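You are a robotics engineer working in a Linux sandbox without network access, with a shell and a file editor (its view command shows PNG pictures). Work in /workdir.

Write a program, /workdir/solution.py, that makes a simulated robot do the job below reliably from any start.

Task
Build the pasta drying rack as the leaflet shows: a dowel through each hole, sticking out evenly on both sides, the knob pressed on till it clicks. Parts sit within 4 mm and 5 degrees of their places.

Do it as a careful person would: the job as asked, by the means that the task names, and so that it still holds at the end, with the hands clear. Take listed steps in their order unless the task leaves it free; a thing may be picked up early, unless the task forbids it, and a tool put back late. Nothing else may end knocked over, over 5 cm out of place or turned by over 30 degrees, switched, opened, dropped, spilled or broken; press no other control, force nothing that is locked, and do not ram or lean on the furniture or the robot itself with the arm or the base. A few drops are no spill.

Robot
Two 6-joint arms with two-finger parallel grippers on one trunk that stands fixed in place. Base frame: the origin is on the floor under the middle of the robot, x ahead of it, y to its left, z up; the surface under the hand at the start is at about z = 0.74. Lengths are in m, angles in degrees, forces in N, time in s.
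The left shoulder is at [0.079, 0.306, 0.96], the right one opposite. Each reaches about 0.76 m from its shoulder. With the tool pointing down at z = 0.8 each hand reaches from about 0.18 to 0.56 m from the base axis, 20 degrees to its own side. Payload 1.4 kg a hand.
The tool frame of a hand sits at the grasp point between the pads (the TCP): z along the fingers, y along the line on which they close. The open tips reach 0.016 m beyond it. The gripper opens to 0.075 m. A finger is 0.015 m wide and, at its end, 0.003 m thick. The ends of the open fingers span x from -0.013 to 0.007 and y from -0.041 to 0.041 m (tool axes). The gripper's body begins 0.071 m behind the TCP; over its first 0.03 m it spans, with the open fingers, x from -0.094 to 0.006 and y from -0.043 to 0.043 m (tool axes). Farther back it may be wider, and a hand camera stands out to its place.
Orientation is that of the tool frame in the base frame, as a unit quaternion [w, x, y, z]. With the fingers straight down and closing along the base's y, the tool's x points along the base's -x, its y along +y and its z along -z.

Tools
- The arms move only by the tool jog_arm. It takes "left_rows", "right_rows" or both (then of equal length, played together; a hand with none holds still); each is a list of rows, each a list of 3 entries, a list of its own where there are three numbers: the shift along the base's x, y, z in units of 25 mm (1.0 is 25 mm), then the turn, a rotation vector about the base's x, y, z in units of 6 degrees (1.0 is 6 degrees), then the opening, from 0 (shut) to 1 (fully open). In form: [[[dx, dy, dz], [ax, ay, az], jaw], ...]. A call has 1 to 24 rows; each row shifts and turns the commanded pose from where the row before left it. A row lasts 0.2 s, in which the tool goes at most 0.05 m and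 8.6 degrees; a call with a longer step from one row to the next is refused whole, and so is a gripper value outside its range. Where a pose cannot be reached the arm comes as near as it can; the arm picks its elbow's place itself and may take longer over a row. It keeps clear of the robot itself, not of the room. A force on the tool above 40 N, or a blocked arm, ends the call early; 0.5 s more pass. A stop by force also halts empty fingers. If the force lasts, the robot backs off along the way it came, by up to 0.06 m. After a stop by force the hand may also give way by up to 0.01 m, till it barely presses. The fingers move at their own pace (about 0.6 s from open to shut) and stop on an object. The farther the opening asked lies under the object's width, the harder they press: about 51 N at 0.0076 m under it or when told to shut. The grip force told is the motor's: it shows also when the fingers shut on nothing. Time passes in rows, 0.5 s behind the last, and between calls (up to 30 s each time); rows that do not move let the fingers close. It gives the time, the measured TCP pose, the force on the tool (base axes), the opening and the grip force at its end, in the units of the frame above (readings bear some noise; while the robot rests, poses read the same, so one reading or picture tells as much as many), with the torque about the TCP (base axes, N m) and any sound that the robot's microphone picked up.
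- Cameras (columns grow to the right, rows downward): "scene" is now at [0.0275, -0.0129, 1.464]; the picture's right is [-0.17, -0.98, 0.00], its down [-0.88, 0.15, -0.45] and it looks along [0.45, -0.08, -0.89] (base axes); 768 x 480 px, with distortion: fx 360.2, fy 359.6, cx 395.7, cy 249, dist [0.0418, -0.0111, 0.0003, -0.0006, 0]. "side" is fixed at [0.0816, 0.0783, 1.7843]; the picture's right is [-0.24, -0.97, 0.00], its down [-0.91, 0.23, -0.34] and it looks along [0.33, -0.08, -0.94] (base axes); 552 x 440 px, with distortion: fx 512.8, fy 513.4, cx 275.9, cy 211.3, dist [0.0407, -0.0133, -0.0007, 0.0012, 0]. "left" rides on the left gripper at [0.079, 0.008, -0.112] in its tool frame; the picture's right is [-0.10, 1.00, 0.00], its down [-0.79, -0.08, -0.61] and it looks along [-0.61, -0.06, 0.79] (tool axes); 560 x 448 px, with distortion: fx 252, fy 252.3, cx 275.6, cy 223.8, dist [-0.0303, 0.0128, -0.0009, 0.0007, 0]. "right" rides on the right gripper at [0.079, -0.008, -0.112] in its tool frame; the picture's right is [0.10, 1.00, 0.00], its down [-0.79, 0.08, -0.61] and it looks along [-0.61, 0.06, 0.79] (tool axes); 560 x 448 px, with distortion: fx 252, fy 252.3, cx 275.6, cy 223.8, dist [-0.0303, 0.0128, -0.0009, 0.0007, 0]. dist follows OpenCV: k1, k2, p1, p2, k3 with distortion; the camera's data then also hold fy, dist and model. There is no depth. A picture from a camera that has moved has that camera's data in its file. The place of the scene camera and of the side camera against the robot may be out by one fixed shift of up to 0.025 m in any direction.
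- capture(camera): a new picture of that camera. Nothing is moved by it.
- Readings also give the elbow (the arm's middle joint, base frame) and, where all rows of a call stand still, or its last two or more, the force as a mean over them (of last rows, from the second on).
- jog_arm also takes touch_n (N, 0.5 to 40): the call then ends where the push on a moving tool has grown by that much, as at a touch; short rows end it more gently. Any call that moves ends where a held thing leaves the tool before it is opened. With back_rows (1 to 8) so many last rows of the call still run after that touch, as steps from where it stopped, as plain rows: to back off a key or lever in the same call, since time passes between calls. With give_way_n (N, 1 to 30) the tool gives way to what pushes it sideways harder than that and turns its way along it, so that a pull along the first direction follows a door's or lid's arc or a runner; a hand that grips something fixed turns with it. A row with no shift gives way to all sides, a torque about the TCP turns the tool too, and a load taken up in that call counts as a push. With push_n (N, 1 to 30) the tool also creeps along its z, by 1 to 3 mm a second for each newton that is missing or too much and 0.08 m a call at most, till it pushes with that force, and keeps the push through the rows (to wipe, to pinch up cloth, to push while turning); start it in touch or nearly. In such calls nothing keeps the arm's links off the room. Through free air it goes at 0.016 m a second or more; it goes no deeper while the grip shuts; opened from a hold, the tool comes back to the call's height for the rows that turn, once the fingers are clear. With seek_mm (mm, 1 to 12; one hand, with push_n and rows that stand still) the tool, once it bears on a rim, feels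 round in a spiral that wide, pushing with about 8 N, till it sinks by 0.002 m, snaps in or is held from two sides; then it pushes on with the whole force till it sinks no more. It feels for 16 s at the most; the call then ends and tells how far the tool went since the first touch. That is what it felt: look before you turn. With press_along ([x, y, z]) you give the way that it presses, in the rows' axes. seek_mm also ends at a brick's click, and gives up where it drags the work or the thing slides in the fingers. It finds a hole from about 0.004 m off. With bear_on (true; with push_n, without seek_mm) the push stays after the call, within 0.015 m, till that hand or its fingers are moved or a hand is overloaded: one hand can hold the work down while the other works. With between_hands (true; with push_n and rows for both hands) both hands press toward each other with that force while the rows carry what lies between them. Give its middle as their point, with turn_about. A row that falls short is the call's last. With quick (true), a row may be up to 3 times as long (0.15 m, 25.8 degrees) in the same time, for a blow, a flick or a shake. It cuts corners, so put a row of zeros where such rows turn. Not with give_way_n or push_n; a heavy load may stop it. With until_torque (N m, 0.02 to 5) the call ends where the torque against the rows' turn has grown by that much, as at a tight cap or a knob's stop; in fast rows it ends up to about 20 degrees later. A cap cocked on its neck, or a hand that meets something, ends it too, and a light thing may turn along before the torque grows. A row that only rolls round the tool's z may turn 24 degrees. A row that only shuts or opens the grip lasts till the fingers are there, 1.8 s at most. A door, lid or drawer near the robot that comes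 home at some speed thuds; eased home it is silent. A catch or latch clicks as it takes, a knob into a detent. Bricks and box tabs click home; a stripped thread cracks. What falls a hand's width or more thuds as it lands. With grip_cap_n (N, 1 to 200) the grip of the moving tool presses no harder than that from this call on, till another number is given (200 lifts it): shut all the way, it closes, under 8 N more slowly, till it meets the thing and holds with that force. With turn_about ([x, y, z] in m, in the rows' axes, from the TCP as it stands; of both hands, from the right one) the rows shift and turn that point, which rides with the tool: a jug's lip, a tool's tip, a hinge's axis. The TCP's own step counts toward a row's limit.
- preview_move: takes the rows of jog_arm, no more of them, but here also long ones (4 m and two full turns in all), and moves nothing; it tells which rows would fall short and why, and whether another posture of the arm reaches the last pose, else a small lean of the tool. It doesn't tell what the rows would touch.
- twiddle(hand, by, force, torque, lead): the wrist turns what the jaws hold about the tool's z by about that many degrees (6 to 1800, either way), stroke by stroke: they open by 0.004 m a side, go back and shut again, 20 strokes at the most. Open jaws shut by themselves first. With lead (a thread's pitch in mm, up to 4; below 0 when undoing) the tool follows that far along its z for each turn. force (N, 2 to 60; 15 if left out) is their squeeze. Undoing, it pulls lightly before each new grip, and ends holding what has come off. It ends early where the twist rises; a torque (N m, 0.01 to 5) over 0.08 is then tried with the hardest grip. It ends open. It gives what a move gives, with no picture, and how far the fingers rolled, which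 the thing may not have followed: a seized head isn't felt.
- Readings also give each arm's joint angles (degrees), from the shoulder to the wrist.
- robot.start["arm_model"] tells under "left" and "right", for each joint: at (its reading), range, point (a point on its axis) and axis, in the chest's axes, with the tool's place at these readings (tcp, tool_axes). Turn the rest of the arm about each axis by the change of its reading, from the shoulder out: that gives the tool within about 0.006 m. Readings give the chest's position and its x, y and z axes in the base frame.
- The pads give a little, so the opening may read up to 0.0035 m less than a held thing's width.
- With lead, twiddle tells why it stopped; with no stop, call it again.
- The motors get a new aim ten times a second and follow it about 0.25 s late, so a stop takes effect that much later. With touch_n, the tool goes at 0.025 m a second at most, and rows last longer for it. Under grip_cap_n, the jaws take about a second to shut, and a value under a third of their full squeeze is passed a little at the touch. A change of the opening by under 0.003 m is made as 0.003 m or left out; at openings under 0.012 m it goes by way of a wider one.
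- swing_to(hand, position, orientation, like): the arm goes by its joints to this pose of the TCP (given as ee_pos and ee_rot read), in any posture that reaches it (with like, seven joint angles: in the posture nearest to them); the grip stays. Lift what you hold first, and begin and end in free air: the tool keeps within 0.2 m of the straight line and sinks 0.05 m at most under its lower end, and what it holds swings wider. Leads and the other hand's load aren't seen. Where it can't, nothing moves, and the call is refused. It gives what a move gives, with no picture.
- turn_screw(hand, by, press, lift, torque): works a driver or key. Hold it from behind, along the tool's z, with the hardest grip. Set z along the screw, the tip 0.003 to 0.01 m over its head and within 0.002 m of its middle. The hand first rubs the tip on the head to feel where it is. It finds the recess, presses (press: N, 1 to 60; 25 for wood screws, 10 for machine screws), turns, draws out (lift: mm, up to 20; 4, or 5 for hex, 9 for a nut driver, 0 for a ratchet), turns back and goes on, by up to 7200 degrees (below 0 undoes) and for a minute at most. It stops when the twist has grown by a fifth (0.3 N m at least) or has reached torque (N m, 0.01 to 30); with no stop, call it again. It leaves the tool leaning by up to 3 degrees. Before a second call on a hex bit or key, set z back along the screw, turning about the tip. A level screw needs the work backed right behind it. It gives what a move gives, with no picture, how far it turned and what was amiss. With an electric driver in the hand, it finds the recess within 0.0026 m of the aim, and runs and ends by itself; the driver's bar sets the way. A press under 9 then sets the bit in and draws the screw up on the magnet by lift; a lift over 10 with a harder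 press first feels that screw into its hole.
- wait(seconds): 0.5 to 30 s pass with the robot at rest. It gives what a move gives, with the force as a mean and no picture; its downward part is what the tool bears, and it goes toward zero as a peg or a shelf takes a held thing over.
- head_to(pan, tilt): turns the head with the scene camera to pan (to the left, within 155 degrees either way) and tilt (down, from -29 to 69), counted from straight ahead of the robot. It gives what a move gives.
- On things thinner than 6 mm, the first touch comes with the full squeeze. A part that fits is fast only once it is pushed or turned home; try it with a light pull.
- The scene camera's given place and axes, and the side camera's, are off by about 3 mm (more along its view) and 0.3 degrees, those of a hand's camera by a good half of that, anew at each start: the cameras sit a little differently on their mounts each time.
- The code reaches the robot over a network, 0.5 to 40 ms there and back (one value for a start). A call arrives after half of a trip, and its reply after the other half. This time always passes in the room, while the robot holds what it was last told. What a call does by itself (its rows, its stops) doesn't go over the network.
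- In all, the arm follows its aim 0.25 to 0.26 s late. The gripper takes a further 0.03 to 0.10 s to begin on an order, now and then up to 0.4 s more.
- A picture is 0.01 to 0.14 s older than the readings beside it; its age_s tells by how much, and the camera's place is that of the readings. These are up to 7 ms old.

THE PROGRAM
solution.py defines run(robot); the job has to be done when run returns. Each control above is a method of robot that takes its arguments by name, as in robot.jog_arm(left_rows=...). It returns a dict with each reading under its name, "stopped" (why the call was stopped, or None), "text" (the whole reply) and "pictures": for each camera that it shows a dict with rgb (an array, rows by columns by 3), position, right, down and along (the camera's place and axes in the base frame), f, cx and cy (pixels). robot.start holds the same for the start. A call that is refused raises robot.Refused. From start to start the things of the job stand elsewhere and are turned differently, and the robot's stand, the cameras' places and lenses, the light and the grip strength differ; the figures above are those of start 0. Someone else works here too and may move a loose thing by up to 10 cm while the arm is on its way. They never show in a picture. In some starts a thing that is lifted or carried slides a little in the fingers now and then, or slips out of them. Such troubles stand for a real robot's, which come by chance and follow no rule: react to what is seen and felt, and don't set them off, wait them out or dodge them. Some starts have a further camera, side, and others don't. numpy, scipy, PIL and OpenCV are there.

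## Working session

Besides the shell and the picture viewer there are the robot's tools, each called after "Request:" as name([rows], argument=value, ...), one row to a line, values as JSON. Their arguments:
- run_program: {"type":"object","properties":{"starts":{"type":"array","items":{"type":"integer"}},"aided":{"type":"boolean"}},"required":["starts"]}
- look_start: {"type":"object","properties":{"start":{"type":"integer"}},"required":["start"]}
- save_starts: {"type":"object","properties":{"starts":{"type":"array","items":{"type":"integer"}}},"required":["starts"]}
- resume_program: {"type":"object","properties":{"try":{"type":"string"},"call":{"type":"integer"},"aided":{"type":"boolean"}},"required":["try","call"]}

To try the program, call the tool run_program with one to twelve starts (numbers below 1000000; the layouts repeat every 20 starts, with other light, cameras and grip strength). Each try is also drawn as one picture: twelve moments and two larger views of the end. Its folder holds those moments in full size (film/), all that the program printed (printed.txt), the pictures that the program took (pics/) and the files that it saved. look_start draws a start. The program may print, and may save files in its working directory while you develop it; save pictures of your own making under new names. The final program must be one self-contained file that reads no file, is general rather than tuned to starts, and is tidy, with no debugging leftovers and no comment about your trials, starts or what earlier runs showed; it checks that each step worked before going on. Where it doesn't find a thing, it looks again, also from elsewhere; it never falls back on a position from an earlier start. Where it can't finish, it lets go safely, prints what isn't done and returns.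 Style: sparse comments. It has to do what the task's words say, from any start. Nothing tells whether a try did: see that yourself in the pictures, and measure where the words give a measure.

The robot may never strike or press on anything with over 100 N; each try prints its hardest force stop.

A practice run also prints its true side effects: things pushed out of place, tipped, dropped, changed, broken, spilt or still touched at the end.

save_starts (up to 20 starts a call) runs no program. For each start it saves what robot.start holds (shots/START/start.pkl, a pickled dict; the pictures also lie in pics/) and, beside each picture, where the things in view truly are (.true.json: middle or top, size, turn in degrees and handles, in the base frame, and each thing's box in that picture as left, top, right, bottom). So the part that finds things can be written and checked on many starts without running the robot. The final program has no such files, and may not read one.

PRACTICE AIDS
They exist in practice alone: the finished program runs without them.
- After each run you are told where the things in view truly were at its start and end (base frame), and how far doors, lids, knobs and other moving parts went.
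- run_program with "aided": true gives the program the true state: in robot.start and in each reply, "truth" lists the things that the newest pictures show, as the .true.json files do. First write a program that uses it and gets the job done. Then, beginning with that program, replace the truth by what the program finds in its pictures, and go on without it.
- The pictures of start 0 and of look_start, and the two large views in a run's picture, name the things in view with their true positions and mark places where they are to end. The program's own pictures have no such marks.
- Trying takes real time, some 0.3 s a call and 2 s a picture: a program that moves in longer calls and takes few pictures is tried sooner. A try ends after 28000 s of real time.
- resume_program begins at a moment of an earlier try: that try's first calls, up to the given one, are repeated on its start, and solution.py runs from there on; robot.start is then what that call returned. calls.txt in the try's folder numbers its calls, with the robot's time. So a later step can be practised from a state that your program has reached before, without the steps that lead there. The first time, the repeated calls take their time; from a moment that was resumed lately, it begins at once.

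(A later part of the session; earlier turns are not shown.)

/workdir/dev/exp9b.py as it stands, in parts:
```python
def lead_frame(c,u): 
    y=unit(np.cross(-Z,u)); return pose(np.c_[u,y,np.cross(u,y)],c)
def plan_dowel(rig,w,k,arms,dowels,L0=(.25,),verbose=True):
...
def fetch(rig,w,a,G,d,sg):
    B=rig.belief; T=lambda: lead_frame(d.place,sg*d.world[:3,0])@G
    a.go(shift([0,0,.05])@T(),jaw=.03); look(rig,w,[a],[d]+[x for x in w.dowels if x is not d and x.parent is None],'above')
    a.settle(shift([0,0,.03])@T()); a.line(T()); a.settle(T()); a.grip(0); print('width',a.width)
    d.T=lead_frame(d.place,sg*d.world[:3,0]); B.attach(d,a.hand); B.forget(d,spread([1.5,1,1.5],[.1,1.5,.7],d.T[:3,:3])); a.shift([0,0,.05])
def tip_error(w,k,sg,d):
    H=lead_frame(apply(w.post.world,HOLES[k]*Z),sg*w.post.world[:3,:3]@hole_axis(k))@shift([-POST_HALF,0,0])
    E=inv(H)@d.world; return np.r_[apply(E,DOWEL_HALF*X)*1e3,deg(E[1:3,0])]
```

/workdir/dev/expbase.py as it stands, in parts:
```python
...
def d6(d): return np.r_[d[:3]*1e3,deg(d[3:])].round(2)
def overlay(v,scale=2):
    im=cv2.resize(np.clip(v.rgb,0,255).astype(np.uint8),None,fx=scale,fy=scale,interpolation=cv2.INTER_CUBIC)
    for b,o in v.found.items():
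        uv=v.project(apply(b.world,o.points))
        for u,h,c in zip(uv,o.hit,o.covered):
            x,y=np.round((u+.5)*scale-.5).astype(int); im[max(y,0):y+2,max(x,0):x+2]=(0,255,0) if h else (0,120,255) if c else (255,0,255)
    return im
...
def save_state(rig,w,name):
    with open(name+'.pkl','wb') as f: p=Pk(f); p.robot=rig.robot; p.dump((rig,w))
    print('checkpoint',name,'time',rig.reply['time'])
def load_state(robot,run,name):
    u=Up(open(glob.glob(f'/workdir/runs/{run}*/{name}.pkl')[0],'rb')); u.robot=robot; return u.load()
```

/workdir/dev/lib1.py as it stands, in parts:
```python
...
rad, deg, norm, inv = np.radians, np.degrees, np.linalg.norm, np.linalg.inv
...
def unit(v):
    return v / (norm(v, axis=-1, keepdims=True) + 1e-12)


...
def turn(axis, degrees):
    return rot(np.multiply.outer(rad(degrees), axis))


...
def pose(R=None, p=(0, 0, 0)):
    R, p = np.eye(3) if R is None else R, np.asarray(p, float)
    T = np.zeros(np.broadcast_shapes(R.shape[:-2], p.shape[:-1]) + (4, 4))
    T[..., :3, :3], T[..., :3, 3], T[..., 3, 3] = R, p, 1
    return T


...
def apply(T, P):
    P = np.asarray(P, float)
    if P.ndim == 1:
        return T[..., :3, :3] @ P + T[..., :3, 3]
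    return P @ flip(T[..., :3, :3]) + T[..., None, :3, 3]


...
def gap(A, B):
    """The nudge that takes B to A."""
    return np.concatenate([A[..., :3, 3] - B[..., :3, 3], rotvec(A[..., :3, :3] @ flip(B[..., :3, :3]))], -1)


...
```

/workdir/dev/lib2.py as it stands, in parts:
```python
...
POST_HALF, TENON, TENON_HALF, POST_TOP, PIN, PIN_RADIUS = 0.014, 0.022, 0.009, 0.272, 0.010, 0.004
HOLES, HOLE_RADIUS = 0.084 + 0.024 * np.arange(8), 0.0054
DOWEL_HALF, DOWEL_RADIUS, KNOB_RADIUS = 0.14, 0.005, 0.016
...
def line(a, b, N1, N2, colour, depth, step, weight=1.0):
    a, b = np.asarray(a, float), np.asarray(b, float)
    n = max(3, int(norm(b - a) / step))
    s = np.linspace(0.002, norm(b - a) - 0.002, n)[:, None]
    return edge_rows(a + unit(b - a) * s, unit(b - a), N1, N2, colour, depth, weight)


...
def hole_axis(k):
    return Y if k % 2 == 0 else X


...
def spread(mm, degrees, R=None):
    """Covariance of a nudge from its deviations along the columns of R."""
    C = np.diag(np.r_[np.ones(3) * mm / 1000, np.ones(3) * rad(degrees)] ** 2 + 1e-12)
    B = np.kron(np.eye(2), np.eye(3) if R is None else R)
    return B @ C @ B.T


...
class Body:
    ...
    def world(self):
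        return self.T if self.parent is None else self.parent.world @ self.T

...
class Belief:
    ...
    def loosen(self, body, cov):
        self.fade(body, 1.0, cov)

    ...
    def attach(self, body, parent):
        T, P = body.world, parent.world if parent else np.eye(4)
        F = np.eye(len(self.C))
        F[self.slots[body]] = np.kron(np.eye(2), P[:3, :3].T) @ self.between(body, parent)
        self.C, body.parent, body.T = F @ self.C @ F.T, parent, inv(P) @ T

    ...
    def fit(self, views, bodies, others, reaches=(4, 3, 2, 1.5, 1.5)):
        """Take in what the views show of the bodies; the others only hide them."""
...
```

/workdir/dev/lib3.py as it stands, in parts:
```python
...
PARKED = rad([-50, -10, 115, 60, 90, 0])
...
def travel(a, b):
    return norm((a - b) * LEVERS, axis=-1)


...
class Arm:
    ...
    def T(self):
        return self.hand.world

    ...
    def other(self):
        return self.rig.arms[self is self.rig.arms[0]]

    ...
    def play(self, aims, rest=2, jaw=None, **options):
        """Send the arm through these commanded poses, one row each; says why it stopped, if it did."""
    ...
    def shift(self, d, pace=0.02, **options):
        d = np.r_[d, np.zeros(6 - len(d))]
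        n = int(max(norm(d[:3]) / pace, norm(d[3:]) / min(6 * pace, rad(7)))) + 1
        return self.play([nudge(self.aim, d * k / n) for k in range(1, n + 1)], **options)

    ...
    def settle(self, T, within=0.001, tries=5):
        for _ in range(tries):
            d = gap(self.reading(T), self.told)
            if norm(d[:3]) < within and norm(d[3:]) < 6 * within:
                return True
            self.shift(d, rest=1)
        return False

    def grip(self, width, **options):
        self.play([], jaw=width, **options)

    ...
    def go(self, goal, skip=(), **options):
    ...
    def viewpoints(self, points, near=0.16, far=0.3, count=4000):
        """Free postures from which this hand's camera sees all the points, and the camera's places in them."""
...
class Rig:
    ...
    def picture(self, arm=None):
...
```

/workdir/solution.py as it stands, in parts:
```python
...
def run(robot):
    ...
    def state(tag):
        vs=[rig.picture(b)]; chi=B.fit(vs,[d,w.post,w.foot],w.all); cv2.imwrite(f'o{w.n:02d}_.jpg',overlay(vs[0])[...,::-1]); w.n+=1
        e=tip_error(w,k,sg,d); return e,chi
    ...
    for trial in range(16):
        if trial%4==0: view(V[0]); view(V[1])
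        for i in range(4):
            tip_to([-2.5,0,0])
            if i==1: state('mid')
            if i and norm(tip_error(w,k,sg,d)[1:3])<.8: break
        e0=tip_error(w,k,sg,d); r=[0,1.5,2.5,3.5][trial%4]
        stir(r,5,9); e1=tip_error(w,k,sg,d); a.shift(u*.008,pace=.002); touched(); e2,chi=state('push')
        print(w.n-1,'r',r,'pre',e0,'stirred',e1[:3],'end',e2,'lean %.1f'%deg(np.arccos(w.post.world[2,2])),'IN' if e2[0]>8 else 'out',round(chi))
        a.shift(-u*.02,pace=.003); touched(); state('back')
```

Request:
resume_program(try="015_start9", call=109, aided=true)

```text
start 9: the program ran to its end; ended at 431 s after 171 calls; force stops 0; side effects: rack dowel is still touched; picture: runs/018_start9/film.png
truly, at the start (base frame, m): rack foot middle [0.558, -0.061, 0.755], turned -127.0 degrees; rack post middle [0.493, 0.107, 0.754], turned -95.0 degrees; long dowel middle [0.498, 0.319, 0.757], turned 6.0 degrees; long dowel middle [0.502, 0.279, 0.757], turned 6.0 degrees; long dowel middle [0.483, -0.214, 0.757], turned -5.0 degrees; long dowel middle [0.48, -0.254, 0.757], turned -5.0 degrees; long dowel middle [0.506, 0.239, 0.757], turned 6.0 degrees; long dowel middle [0.511, 0.201, 0.757], turned 6.0 degrees; long dowel middle [0.476, -0.294, 0.757], turned -5.0 degrees; long dowel middle [0.472, -0.332, 0.757], turned -5.0 degrees; red knob middle [0.361, -0.004, 0.756], turned -156.0 degrees; gingerbread man middle [0.395, 0.568, 0.778], turned -90.0 degrees; short peppermint stick middle [0.42, 0.512, 0.769], turned -90.0 degrees; fir tree cookie middle [0.445, 0.568, 0.779], turned -90.0 degrees; short peppermint stick middle [0.47, 0.512, 0.769], turned -90.0 degrees; dowel rest middle [0.478, -0.273,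 0.748], turned -95.0 degrees
truly, at the end (base frame, m): rack foot middle [0.555, -0.059, 0.755], turned -128.0 degrees; rack post middle [0.555, -0.058, 0.889], turned -128.0 degrees; long dowel middle [0.498, 0.319, 0.757], turned 6.0 degrees; long dowel middle [0.502, 0.279, 0.757], turned 6.0 degrees; long dowel middle [0.458, -0.184, 0.88], turned 52.0 degrees; long dowel middle [0.48, -0.255, 0.757], turned -5.0 degrees; long dowel middle [0.506, 0.239, 0.757], turned 6.0 degrees; long dowel middle [0.511, 0.201, 0.757], turned 6.0 degrees; long dowel middle [0.476, -0.295, 0.757], turned -5.0 degrees; long dowel middle [0.473, -0.334, 0.757], turned -4.0 degrees; red knob middle [0.361, -0.004, 0.756], turned -156.0 degrees; dowel rest middle [0.478, -0.275, 0.748], turned -94.0 degrees; leaflet middle [0.776, 0.031, 0.873], turned -90.0 degrees; dowel rest middle [0.504, 0.26, 0.748], turned -84.0 degrees
26 view [-0.01 -1.   -0.01] [-7.23  6.1  -1.8   1.02 -0.29] 4
27 view [-0.54 -0.25 -0.8 ] [-11.04   4.05  -3.08   0.31  -0.39] 23
29 r 0 pre [-3.91  1.97  1.55  0.07 -0.21] stirred [ 5.29 -1.51  0.96] end [10.24  0.53  1.96 -0.39 -1.31] lean 1.6 IN 6
32 r 1.5 pre [-3.62 -0.26  0.68 -0.02 -0.4 ] stirred [ 4.41 -2.01  1.83] end [12.74 -0.21  1.47 -0.81 -0.38] lean 0.5 IN 6
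35 r 2.5 pre [-2.44  0.46  0.27 -0.65 -0.34] stirred [ 4.9  -0.73  1.73] end [ 9.19  0.11  1.59 -0.74 -1.78] lean 2.1 IN 8
38 r 3.5 pre [-1.25 -0.15 -0.74 -0.74 -0.29] stirred [ 6.93 -0.67  0.98] end [13.55 -0.27  0.78 -0.69 -0.19] lean 0.6 IN 3
40 view [-0.15 -0.96 -0.25] [-6.87  1.65 -0.6  -0.2  -0.43] 18
41 view [-0.51 -0.48 -0.71] [-7.01  1.86 -0.58 -0.13 -0.42] 15
43 r 0 pre [-3.42  1.32  0.68 -0.26 -0.44] stirred [ 5.04 -1.63  0.91] end [11.62 -0.36 -0.85 -0.63 -1.45] lean 1.3 IN 4
46 r 1.5 pre [-3.12  1.06  1.5   0.   -0.49] stirred [ 5.8  -0.47  0.34] end [14.16 -0.76 -0.37 -0.5  -0.62] lean 0.5 IN 1
49 r 2.5 pre [-3.65  0.6  -0.13 -0.13 -0.47] stirred [ 4.65 -0.48  0.96] end [12.17 -0.59 -0.57 -0.52 -1.  ] lean 0.9 IN 1
52 r 3.5 pre [-2.26  2.16 -1.72 -0.02 -0.56] stirred [6.5  0.23 0.1 ] end [12.02 -0.54 -0.77 -0.42 -1.  ] lean 1.0 IN 2
54 view [-0.11 -0.97 -0.2 ] [-6.87  1.42  0.92  0.24 -0.19] 4
55 view [-0.41 -0.21 -0.89] [-6.85  1.34  1.02  0.16 -0.2 ] 3
57 r 0 pre [-2.74  0.23 -0.58 -0.22 -0.44] stirred [ 4.67 -1.74  0.25] end [13.65  0.18  0.48 -0.45 -0.46] lean 0.3 IN 2
60 r 1.5 pre [-2.27 -0.76 -0.   -0.25 -0.48] stirred [ 7.1  -0.68  1.54] end [14.49 -0.56 -0.05 -0.55 -0.54] lean 0.3 IN 0
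63 r 2.5 pre [-2.58 -0.7   0.38 -0.39 -0.34] stirred [ 6.77 -0.7   0.  ] end [14.13 -0.6   0.59 -0.68 -0.37] lean 0.5 IN 1
66 r 3.5 pre [-1.94  0.23 -1.39 -0.65 -0.48] stirred [ 6.54 -0.89 -0.89] end [12.75 -0.71 -0.75 -0.59 -0.64] lean 1.1 IN 2
68 view [-0.07 -0.99 -0.15] [-5.19  0.81  0.68 -0.07 -0.73] 14
69 view [-0.54 -0.48 -0.69] [-5.56  0.71  0.81 -0.1  -0.73] 7
71 r 0 pre [-2.11 -0.46 -0.25 -0.39 -0.9 ] stirred [ 6.14 -2.42 -1.  ] end [13.74 -1.4  -1.   -0.47 -1.09] lean 0.8 IN 1
74 r 1.5 pre [-2.57 -0.37  0.96 -0.32 -0.75] stirred [ 6.8  -1.15 -0.87] end [14.5  -1.17 -1.48 -0.68 -0.99] lean 0.5 IN 0
77 r 2.5 pre [-2.63 -0.68  0.4  -0.37 -0.74] stirred [ 7.62 -0.92  0.01] end [15.97 -0.78 -0.5  -0.24 -0.87] lean 0.4 IN 1
80 r 3.5 pre [-2.33  0.53 -0.83  0.01 -0.68] stirred [ 6.31 -1.66  0.32] end [10.34 -1.13 -0.94 -0.22 -1.87] lean 1.8 IN 3
```

```bash
cd /workdir
cat > dev/exp12.py <<'E'
def put_dowel(rig,w,k,pre=None):
    B=rig.belief
    if pre: a,sg,roll,d=pre
    else:
        o=plan_dowel(rig,w,k,rig.arms,[d for d in w.dowels if d.parent is None])[0]; _,a,sg,g,roll,G,(d,s)=o[:7]
        a.other.go(PARKED); fetch(rig,w,a,G,d,s); B.loosen(d,spread([3,0,0],0,d.T[:3,:3]))
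    b=a.other
    def target(x,y=0,z=0):
        D=lead_frame(apply(w.post.world,HOLES[k]*Z),sg*w.post.world[:3,:3]@hole_axis(k))@shift([x-DOWEL_HALF-POST_HALF,y,z])@pose(turn(X,roll))
        return D@inv(d.T)
    if not pre: a.go(target(-.025)); a.settle(target(-.012))
    u=sg*w.post.world[:3,:3]@hole_axis(k); m=apply(w.post.world,HOLES[k]*Z)-u*.015; pts=[m,m-u*.07,m-.04*Z]
    side=np.cross(Z,u); side*=np.sign(side@(b.chain.base-m)); lf=lead_frame(m,u)[:3,:3]
    def state(tag):
        vs=[rig.picture(b)]; chi=B.fit(vs,[d,w.post,w.foot],w.all); cv2.imwrite(f'o{w.n:02d}_.jpg',overlay(vs[0])[...,::-1]); w.n+=1
        e=tip_error(w,k,sg,d); return e,chi
    def touched(): B.loosen(w.foot,spread([1.5,1.5,.1],[.3,.3,.5])); B.loosen(w.post,spread(.1,[.8,.8,.3])); B.loosen(d,spread(.1,.15))
    def view(v):
        Q,E=b.viewpoints(pts); b.go(Q[np.argmax(-2*norm(E-m,axis=1)+3*unit(E-m)@v-.3*travel(Q,b.q))]); e,chi=state('v'); print(w.n-1,'view',unit(b.eye.place-m)@lf,e,round(chi))
    for attempt in range(3):
        view(unit(side-.1*u+.1*Z)); view(unit(.5*side-.5*u+Z))
        a.line(target(-.005))
        for i in range(4):
            a.shift(lf@(np.array([-2.5,0,0])-tip_error(w,k,sg,d)[:3])*1e-3,pace=.004)
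            if i==1: state('mid')
            if i and norm(tip_error(w,k,sg,d)[1:3])<.8: break
        e0=tip_error(w,k,sg,d)
        A=a.aim; n=22; t=np.arange(1,n+1); rr=2*np.minimum(t/4,1)*np.minimum((n-t)/3,1)
        a.play([shift(lf@p)@A for p in np.c_[9*t/n,rr*np.cos(t*2*np.pi/5),rr*np.sin(t*2*np.pi/5)]*1e-3],rest=1)
        a.shift(u*.011,pace=.002); touched(); e2,chi=state('push')
        print(w.n-1,'pre',e0,'end',e2,'lean %.1f'%deg(np.arccos(w.post.world[2,2])),round(chi))
        if e2[0]>9: break
        a.shift(-u*.025); touched()
    F0=w.foot.world.copy()
    for i in range(9):
        e=tip_error(w,k,sg,d); left=(DOWEL_HALF+POST_HALF)-e[0]*1e-3
        if abs(left)<.001: break
        a.shift(u*min(left,.03),pace=.005); touched(); e2,chi=state('push')
        print(w.n-1,e2,'lean %.1f'%deg(np.arccos(w.post.world[2,2])),d6(gap(w.foot.world,F0)),a.force,round(chi))
    a.grip(.025); B.attach(d,w.post); touched(); a.shift(-a.T[:3,2]*.035); e,chi=state('free'); print(w.n-1,'released',e,'lean %.1f'%deg(np.arccos(w.post.world[2,2])))
def run(robot):
    rig,w=load_state(robot,'015','front'); L,R=rig.arms; B=rig.belief
    d=[x for x in w.dowels if x.parent][0]; B.attach(w.post,w.foot); R.shift(R.T[:3,0]*.006); B.loosen(d,spread([3,1,1],[0,.5,.5],d.T[:3,:3]))
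    put_dowel(rig,w,2,(R,-1,-30,d))
    put_dowel(rig,w,7)
    save_state(rig,w,'two')
E
cat dev/lib1.py dev/lib2.py dev/lib3.py dev/expbase.py dev/exp9b.py dev/exp12.py > solution.py
```

```text
(no output)
```

Request:
resume_program(try="015_start9", call=109, aided=true)

```text
start 9: the program ran to its end; ended at 259 s after 80 calls; force stops 0; side effects: none; picture: runs/019_start9/film.png
truly, at the start (base frame, m): rack foot middle [0.558, -0.061, 0.755], turned -127.0 degrees; rack post middle [0.493, 0.107, 0.754], turned -95.0 degrees; long dowel middle [0.498, 0.319, 0.757], turned 6.0 degrees; long dowel middle [0.502, 0.279, 0.757], turned 6.0 degrees; long dowel middle [0.483, -0.214, 0.757], turned -5.0 degrees; long dowel middle [0.48, -0.254, 0.757], turned -5.0 degrees; long dowel middle [0.506, 0.239, 0.757], turned 6.0 degrees; long dowel middle [0.511, 0.201, 0.757], turned 6.0 degrees; long dowel middle [0.476, -0.294, 0.757], turned -5.0 degrees; long dowel middle [0.472, -0.332, 0.757], turned -5.0 degrees; red knob middle [0.361, -0.004, 0.756], turned -156.0 degrees; gingerbread man middle [0.395, 0.568, 0.778], turned -90.0 degrees; short peppermint stick middle [0.42, 0.512, 0.769], turned -90.0 degrees; fir tree cookie middle [0.445, 0.568, 0.779], turned -90.0 degrees; short peppermint stick middle [0.47, 0.512, 0.769], turned -90.0 degrees; dowel rest middle [0.478, -0.273, 0.748], turned -95.0 degrees
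truly, at the end (base frame, m): rack foot middle [0.555, -0.059, 0.755], turned -128.0 degrees; rack post middle [0.555, -0.058, 0.889], turned -128.0 degrees; long dowel middle [0.498, 0.319, 0.757], turned 6.0 degrees; long dowel middle [0.502, 0.28, 0.757], turned 6.0 degrees; long dowel middle [0.528, -0.093, 0.879], turned 53.0 degrees; long dowel middle [0.48, -0.255, 0.757], turned -5.0 degrees; long dowel middle [0.506, 0.24, 0.757], turned 6.0 degrees; long dowel middle [0.5, -0.015, 0.998], turned -38.0 degrees; long dowel middle [0.476, -0.295, 0.757], turned -5.0 degrees; long dowel middle [0.473, -0.334, 0.757], turned -4.0 degrees; red knob middle [0.361, -0.004, 0.756], turned -156.0 degrees; dowel rest middle [0.504, 0.26, 0.748], turned -84.0 degrees; dowel rest middle [0.478, -0.275, 0.748], turned -94.0 degrees; leaflet middle [0.776, 0.031, 0.873], turned -90.0 degrees
45 [48.55 -0.55 -0.11  0.06 -0.47] lean 0.2 [-0.01  0.07 -0.01  0.07  0.   -0.02] [-3.2  3.1 -3.2] 0
46 [79.54 -0.76  0.5   0.13 -0.41] lean 0.3 [-0.1   0.07 -0.02  0.18 -0.05  0.03] [-4.   4.4 -2.1] 0
   !! None ['left hand out of reach, approached as far as the arm can: row 2 (row 2: the arm would meet the other arm; short by 0.005 m and 0.0 degrees)'] ['left hand out of reach, approached as far as the arm can']
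47 [83.48 -0.8   0.62  0.05 -0.24] lean 0.2 [-0.3   0.56 -0.03  0.17 -0.08  0.04] [-3.9  3.4 -3.2] 1
   !! None ['left hand out of reach, approached as far as the arm can: row 1 (row 1: the arm would meet the other arm; short by 0.005 m and 0.0 degrees)'] ['left hand out of reach, approached as far as the arm can']
48 [83.49 -0.81  0.61  0.02 -0.17] lean 0.2 [-0.33  0.56 -0.03  0.18 -0.06  0.06] [-4.4  4.7 -1.6] 0
   !! None ['left hand out of reach, approached as far as the arm can: row 1 (row 1: the arm would meet the other arm; short by 0.006 m and 0.0 degrees)'] ['left hand out of reach, approached as far as the arm can']
49 [83.46 -0.76  0.33 -0.06 -0.16] lean 0.2 [-0.22  0.53 -0.05  0.15 -0.05  0.03] [-4.   3.6 -2.1] 0
   !! None ['left hand out of reach, approached as far as the arm can: row 1 (row 1: the arm would meet the other arm; short by 0.005 m and 0.0 degrees)'] ['left hand out of reach, approached as far as the arm can']
50 [83.56 -0.82  0.48 -0.08 -0.07] lean 0.2 [-0.22  0.55 -0.05  0.11 -0.02  0.02] [-3.5  3.5 -1.6] 0
   !! None ['left hand out of reach, approached as far as the arm can: row 1 (row 1: the arm would meet the other arm; short by 0.005 m and 0.0 degrees)'] ['left hand out of reach, approached as far as the arm can']
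51 [83.6  -0.86  0.55 -0.09 -0.01] lean 0.2 [-0.18  0.54 -0.05  0.12  0.    0.02] [-3.8  3.4 -2.4] 0
   !! None ['left hand out of reach, approached as far as the arm can: row 1 (row 1: the arm would meet the other arm; short by 0.005 m and 0.0 degrees)'] ['left hand out of reach, approached as far as the arm can']
52 [83.56 -0.87  0.48 -0.13 -0.01] lean 0.2 [-0.22  0.6  -0.08  0.12  0.02  0.01] [-2.7  2.7 -1.8] 0
   !! None ['left hand out of reach, approached as far as the arm can: row 1 (row 1: the arm would meet the other arm; short by 0.005 m and 0.0 degrees)'] ['left hand out of reach, approached as far as the arm can']
53 [83.49 -0.78  0.33 -0.14 -0.  ] lean 0.2 [-0.19  0.64 -0.1   0.14  0.03  0.01] [-2.3  2.5 -2. ] 0
54 released [83.58 -0.54 -0.54 -0.37 -0.28] lean 0.2
checkpoint two time 259.2
```

```bash
cd /workdir; grep -v '!!' runs/019_start9/printed.txt | head -32 | cut -c1-170
```

```text
26 view [-0.24 -0.94 -0.24] [-10.66   6.13   0.14   0.84  -0.08] 12
27 view [-0.47 -0.6  -0.64] [-11.07   4.58  -0.05   0.33  -0.19] 14
29 pre [-1.67 -0.47 -0.47 -0.35 -0.2 ] end [17.96 -1.81 -1.56 -1.14 -0.42] lean 0.5 3
30 [47.27 -0.7  -0.23 -0.75 -0.26] lean 0.3 [ 0.27  0.53  0.01 -0.05  0.03  0.02] [-2.5 -2.1 -0.5] 6
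31 [76.77 -0.48 -0.06 -0.37 -0.18] lean 0.3 [ 0.4   0.45  0.02 -0.06  0.02  0.01] [-2.8 -2.4 -0.8] 3
32 [106.9   -1.39  -1.1   -0.4   -0.33] lean 0.7 [ 0.46  0.52  0.04 -0.01 -0.02  0.05] [-3.7 -2.9  0.2] 1
33 [109.41  -1.02  -0.55  -0.34  -0.16] lean 0.4 [ 0.44  0.51  0.06  0.03 -0.02  0.07] [-3.5 -3.3  0. ] 1
34 [109.45  -0.94  -0.56  -0.32  -0.18] lean 0.4 [ 0.44  0.52  0.07  0.05 -0.04  0.09] [-3.4 -2.9  0. ] 0
35 [109.45  -0.92  -0.61  -0.32  -0.19] lean 0.5 [ 0.51  0.47  0.08  0.06 -0.05  0.11] [-3.  -3.4 -0.6] 0
36 [109.38  -1.07  -0.54  -0.33  -0.13] lean 0.4 [ 0.68  0.5   0.06  0.03 -0.08  0.14] [-2.5 -2.9 -0.8] 0
37 [109.32  -1.04  -0.64  -0.31  -0.17] lean 0.4 [ 0.72  0.5   0.05  0.09 -0.09  0.16] [-2.8 -2.1 -1.2] 0
38 [109.33  -1.04  -0.76  -0.3   -0.23] lean 0.4 [ 0.65  0.41  0.05  0.12 -0.09  0.16] [-3.  -2.   0.1] 0
39 released [109.9   -0.57  -1.56   0.09  -0.5 ] lean 0.3
left (-1, (0.25, 180, 30), np.int64(30)) [30.06 41.25  0.08]
left (-1, (0.25, 180, 40), np.int64(-30)) [39.57 32.17  0.09]
left (-1, (0.25, 180, 40), np.int64(-15)) [45.15 32.17  0.09]
left (-1, (0.25, 180, 40), np.int64(0)) [45.56 32.17  0.09]
40 above chi 16 [[(102, 0.83), (112, 0.91), (88, 0.87)]]
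width 0.0089
41 view [-0.08  0.99 -0.13] [-13.03   1.07   1.74   0.37  -0.6 ] 9
42 view [-0.46  0.5  -0.73] [-13.19   0.11   1.85   0.37  -0.62] 3
44 pre [-1.81 -0.66  0.29  0.1  -0.09] end [18.19 -0.42 -0.2   0.12 -0.03] lean 0.4 1
45 [48.55 -0.55 -0.11  0.06 -0.47] lean 0.2 [-0.01  0.07 -0.01  0.07  0.   -0.02] [-3.2  3.1 -3.2] 0
46 [79.54 -0.76  0.5   0.13 -0.41] lean 0.3 [-0.1   0.07 -0.02  0.18 -0.05  0.03] [-4.   4.4 -2.1] 0
47 [83.48 -0.8   0.62  0.05 -0.24] lean 0.2 [-0.3   0.56 -0.03  0.17 -0.08  0.04] [-3.9  3.4 -3.2] 1
48 [83.49 -0.81  0.61  0.02 -0.17] lean 0.2 [-0.33  0.56 -0.03  0.18 -0.06  0.06] [-4.4  4.7 -1.6] 0
49 [83.46 -0.76  0.33 -0.06 -0.16] lean 0.2 [-0.22  0.53 -0.05  0.15 -0.05  0.03] [-4.   3.6 -2.1] 0
50 [83.56 -0.82  0.48 -0.08 -0.07] lean 0.2 [-0.22  0.55 -0.05  0.11 -0.02  0.02] [-3.5  3.5 -1.6] 0
51 [83.6  -0.86  0.55 -0.09 -0.01] lean 0.2 [-0.18  0.54 -0.05  0.12  0.    0.02] [-3.8  3.4 -2.4] 0
52 [83.56 -0.87  0.48 -0.13 -0.01] lean 0.2 [-0.22  0.6  -0.08  0.12  0.02  0.01] [-2.7  2.7 -1.8] 0
53 [83.49 -0.78  0.33 -0.14 -0.  ] lean 0.2 [-0.19  0.64 -0.1   0.14  0.03  0.01] [-2.3  2.5 -2. ] 0
54 released [83.58 -0.54 -0.54 -0.37 -0.28] lean 0.2
```

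View /workdir/runs/019_start9/film.png

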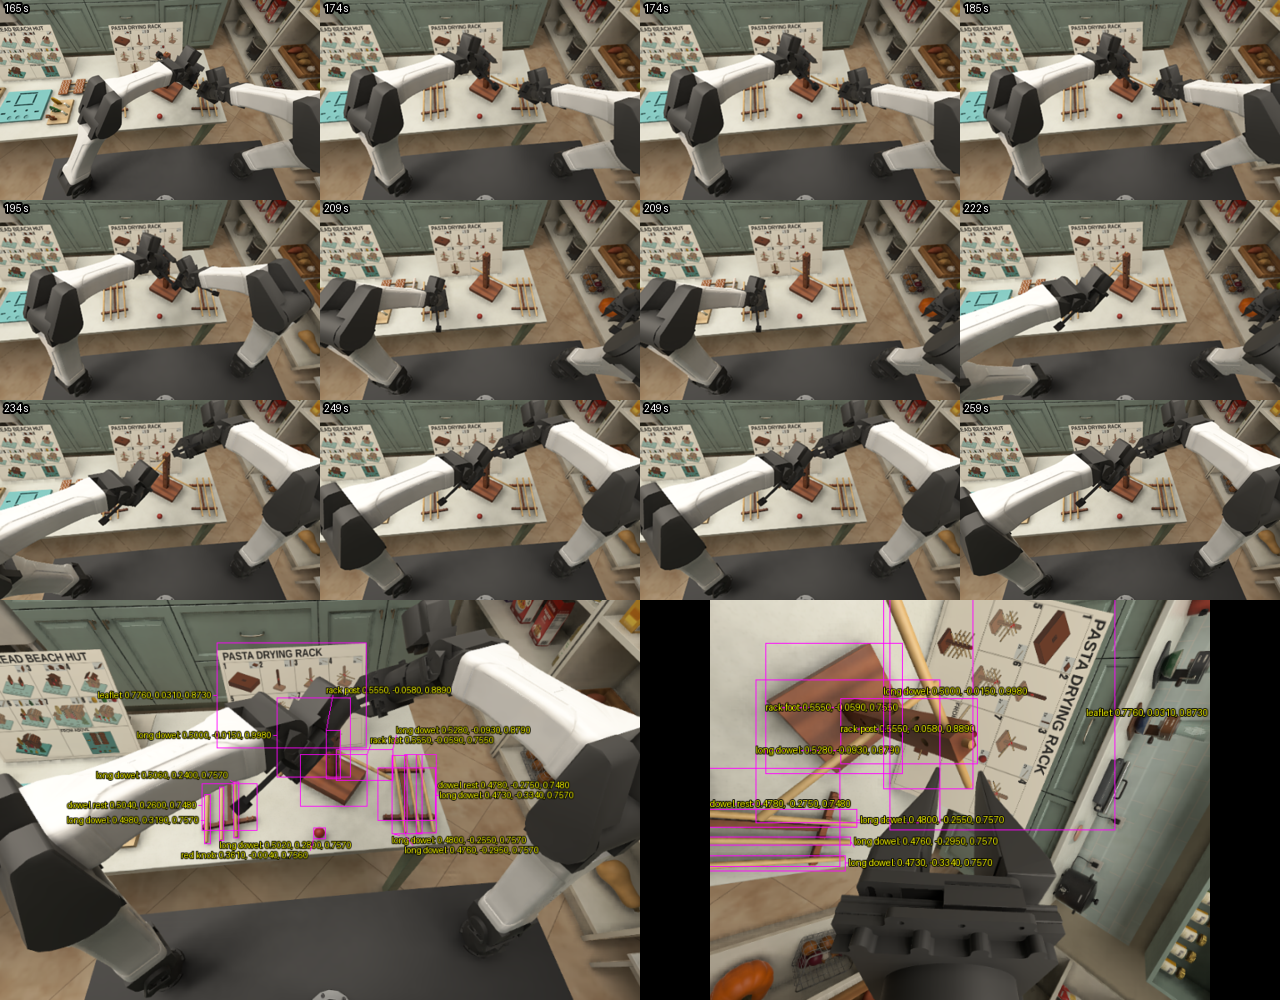

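```bash
cd /workdir; ls; ls dev; wc -l dev/*.py
```

```text
dev
pics
runs
shots
solution.py
start0
v
an1.pkl
an1.py
an10.py
an2.py
an3.py
an4.py
an5.py
an6.py
col.py
exp1.py
exp10.py
exp11.py
exp12.py
exp2.py
exp3.py
exp4.py
exp5.py
exp6.py
exp7.py
exp8.py
exp9.py
exp9b.py
expbase.py
geo0.py
kin0.py
lib1.py
lib2.py
lib2_old.py
lib3.py
sh.py
t1.py
t_kin.py
util.py
    22 dev/an1.py
     8 dev/an10.py
    28 dev/an2.py
     6 dev/an3.py
    15 dev/an4.py
    19 dev/an5.py
    16 dev/an6.py
    18 dev/col.py
    44 dev/exp1.py
    18 dev/exp10.py
    31 dev/exp11.py
    46 dev/exp12.py
    35 dev/exp2.py
    25 dev/exp3.py
    29 dev/exp4.py
    13 dev/exp5.py
    24 dev/exp6.py
    26 dev/exp7.py
     5 dev/exp8.py
    56 dev/exp9.py
    34 dev/exp9b.py
    76 dev/expbase.py
   101 dev/geo0.py
    28 dev/kin0.py
   123 dev/lib1.py
   442 dev/lib2.py
   360 dev/lib2_old.py
   259 dev/lib3.py
     6 dev/sh.py
     9 dev/t1.py
    16 dev/t_kin.py
    18 dev/util.py
  1956 total
```

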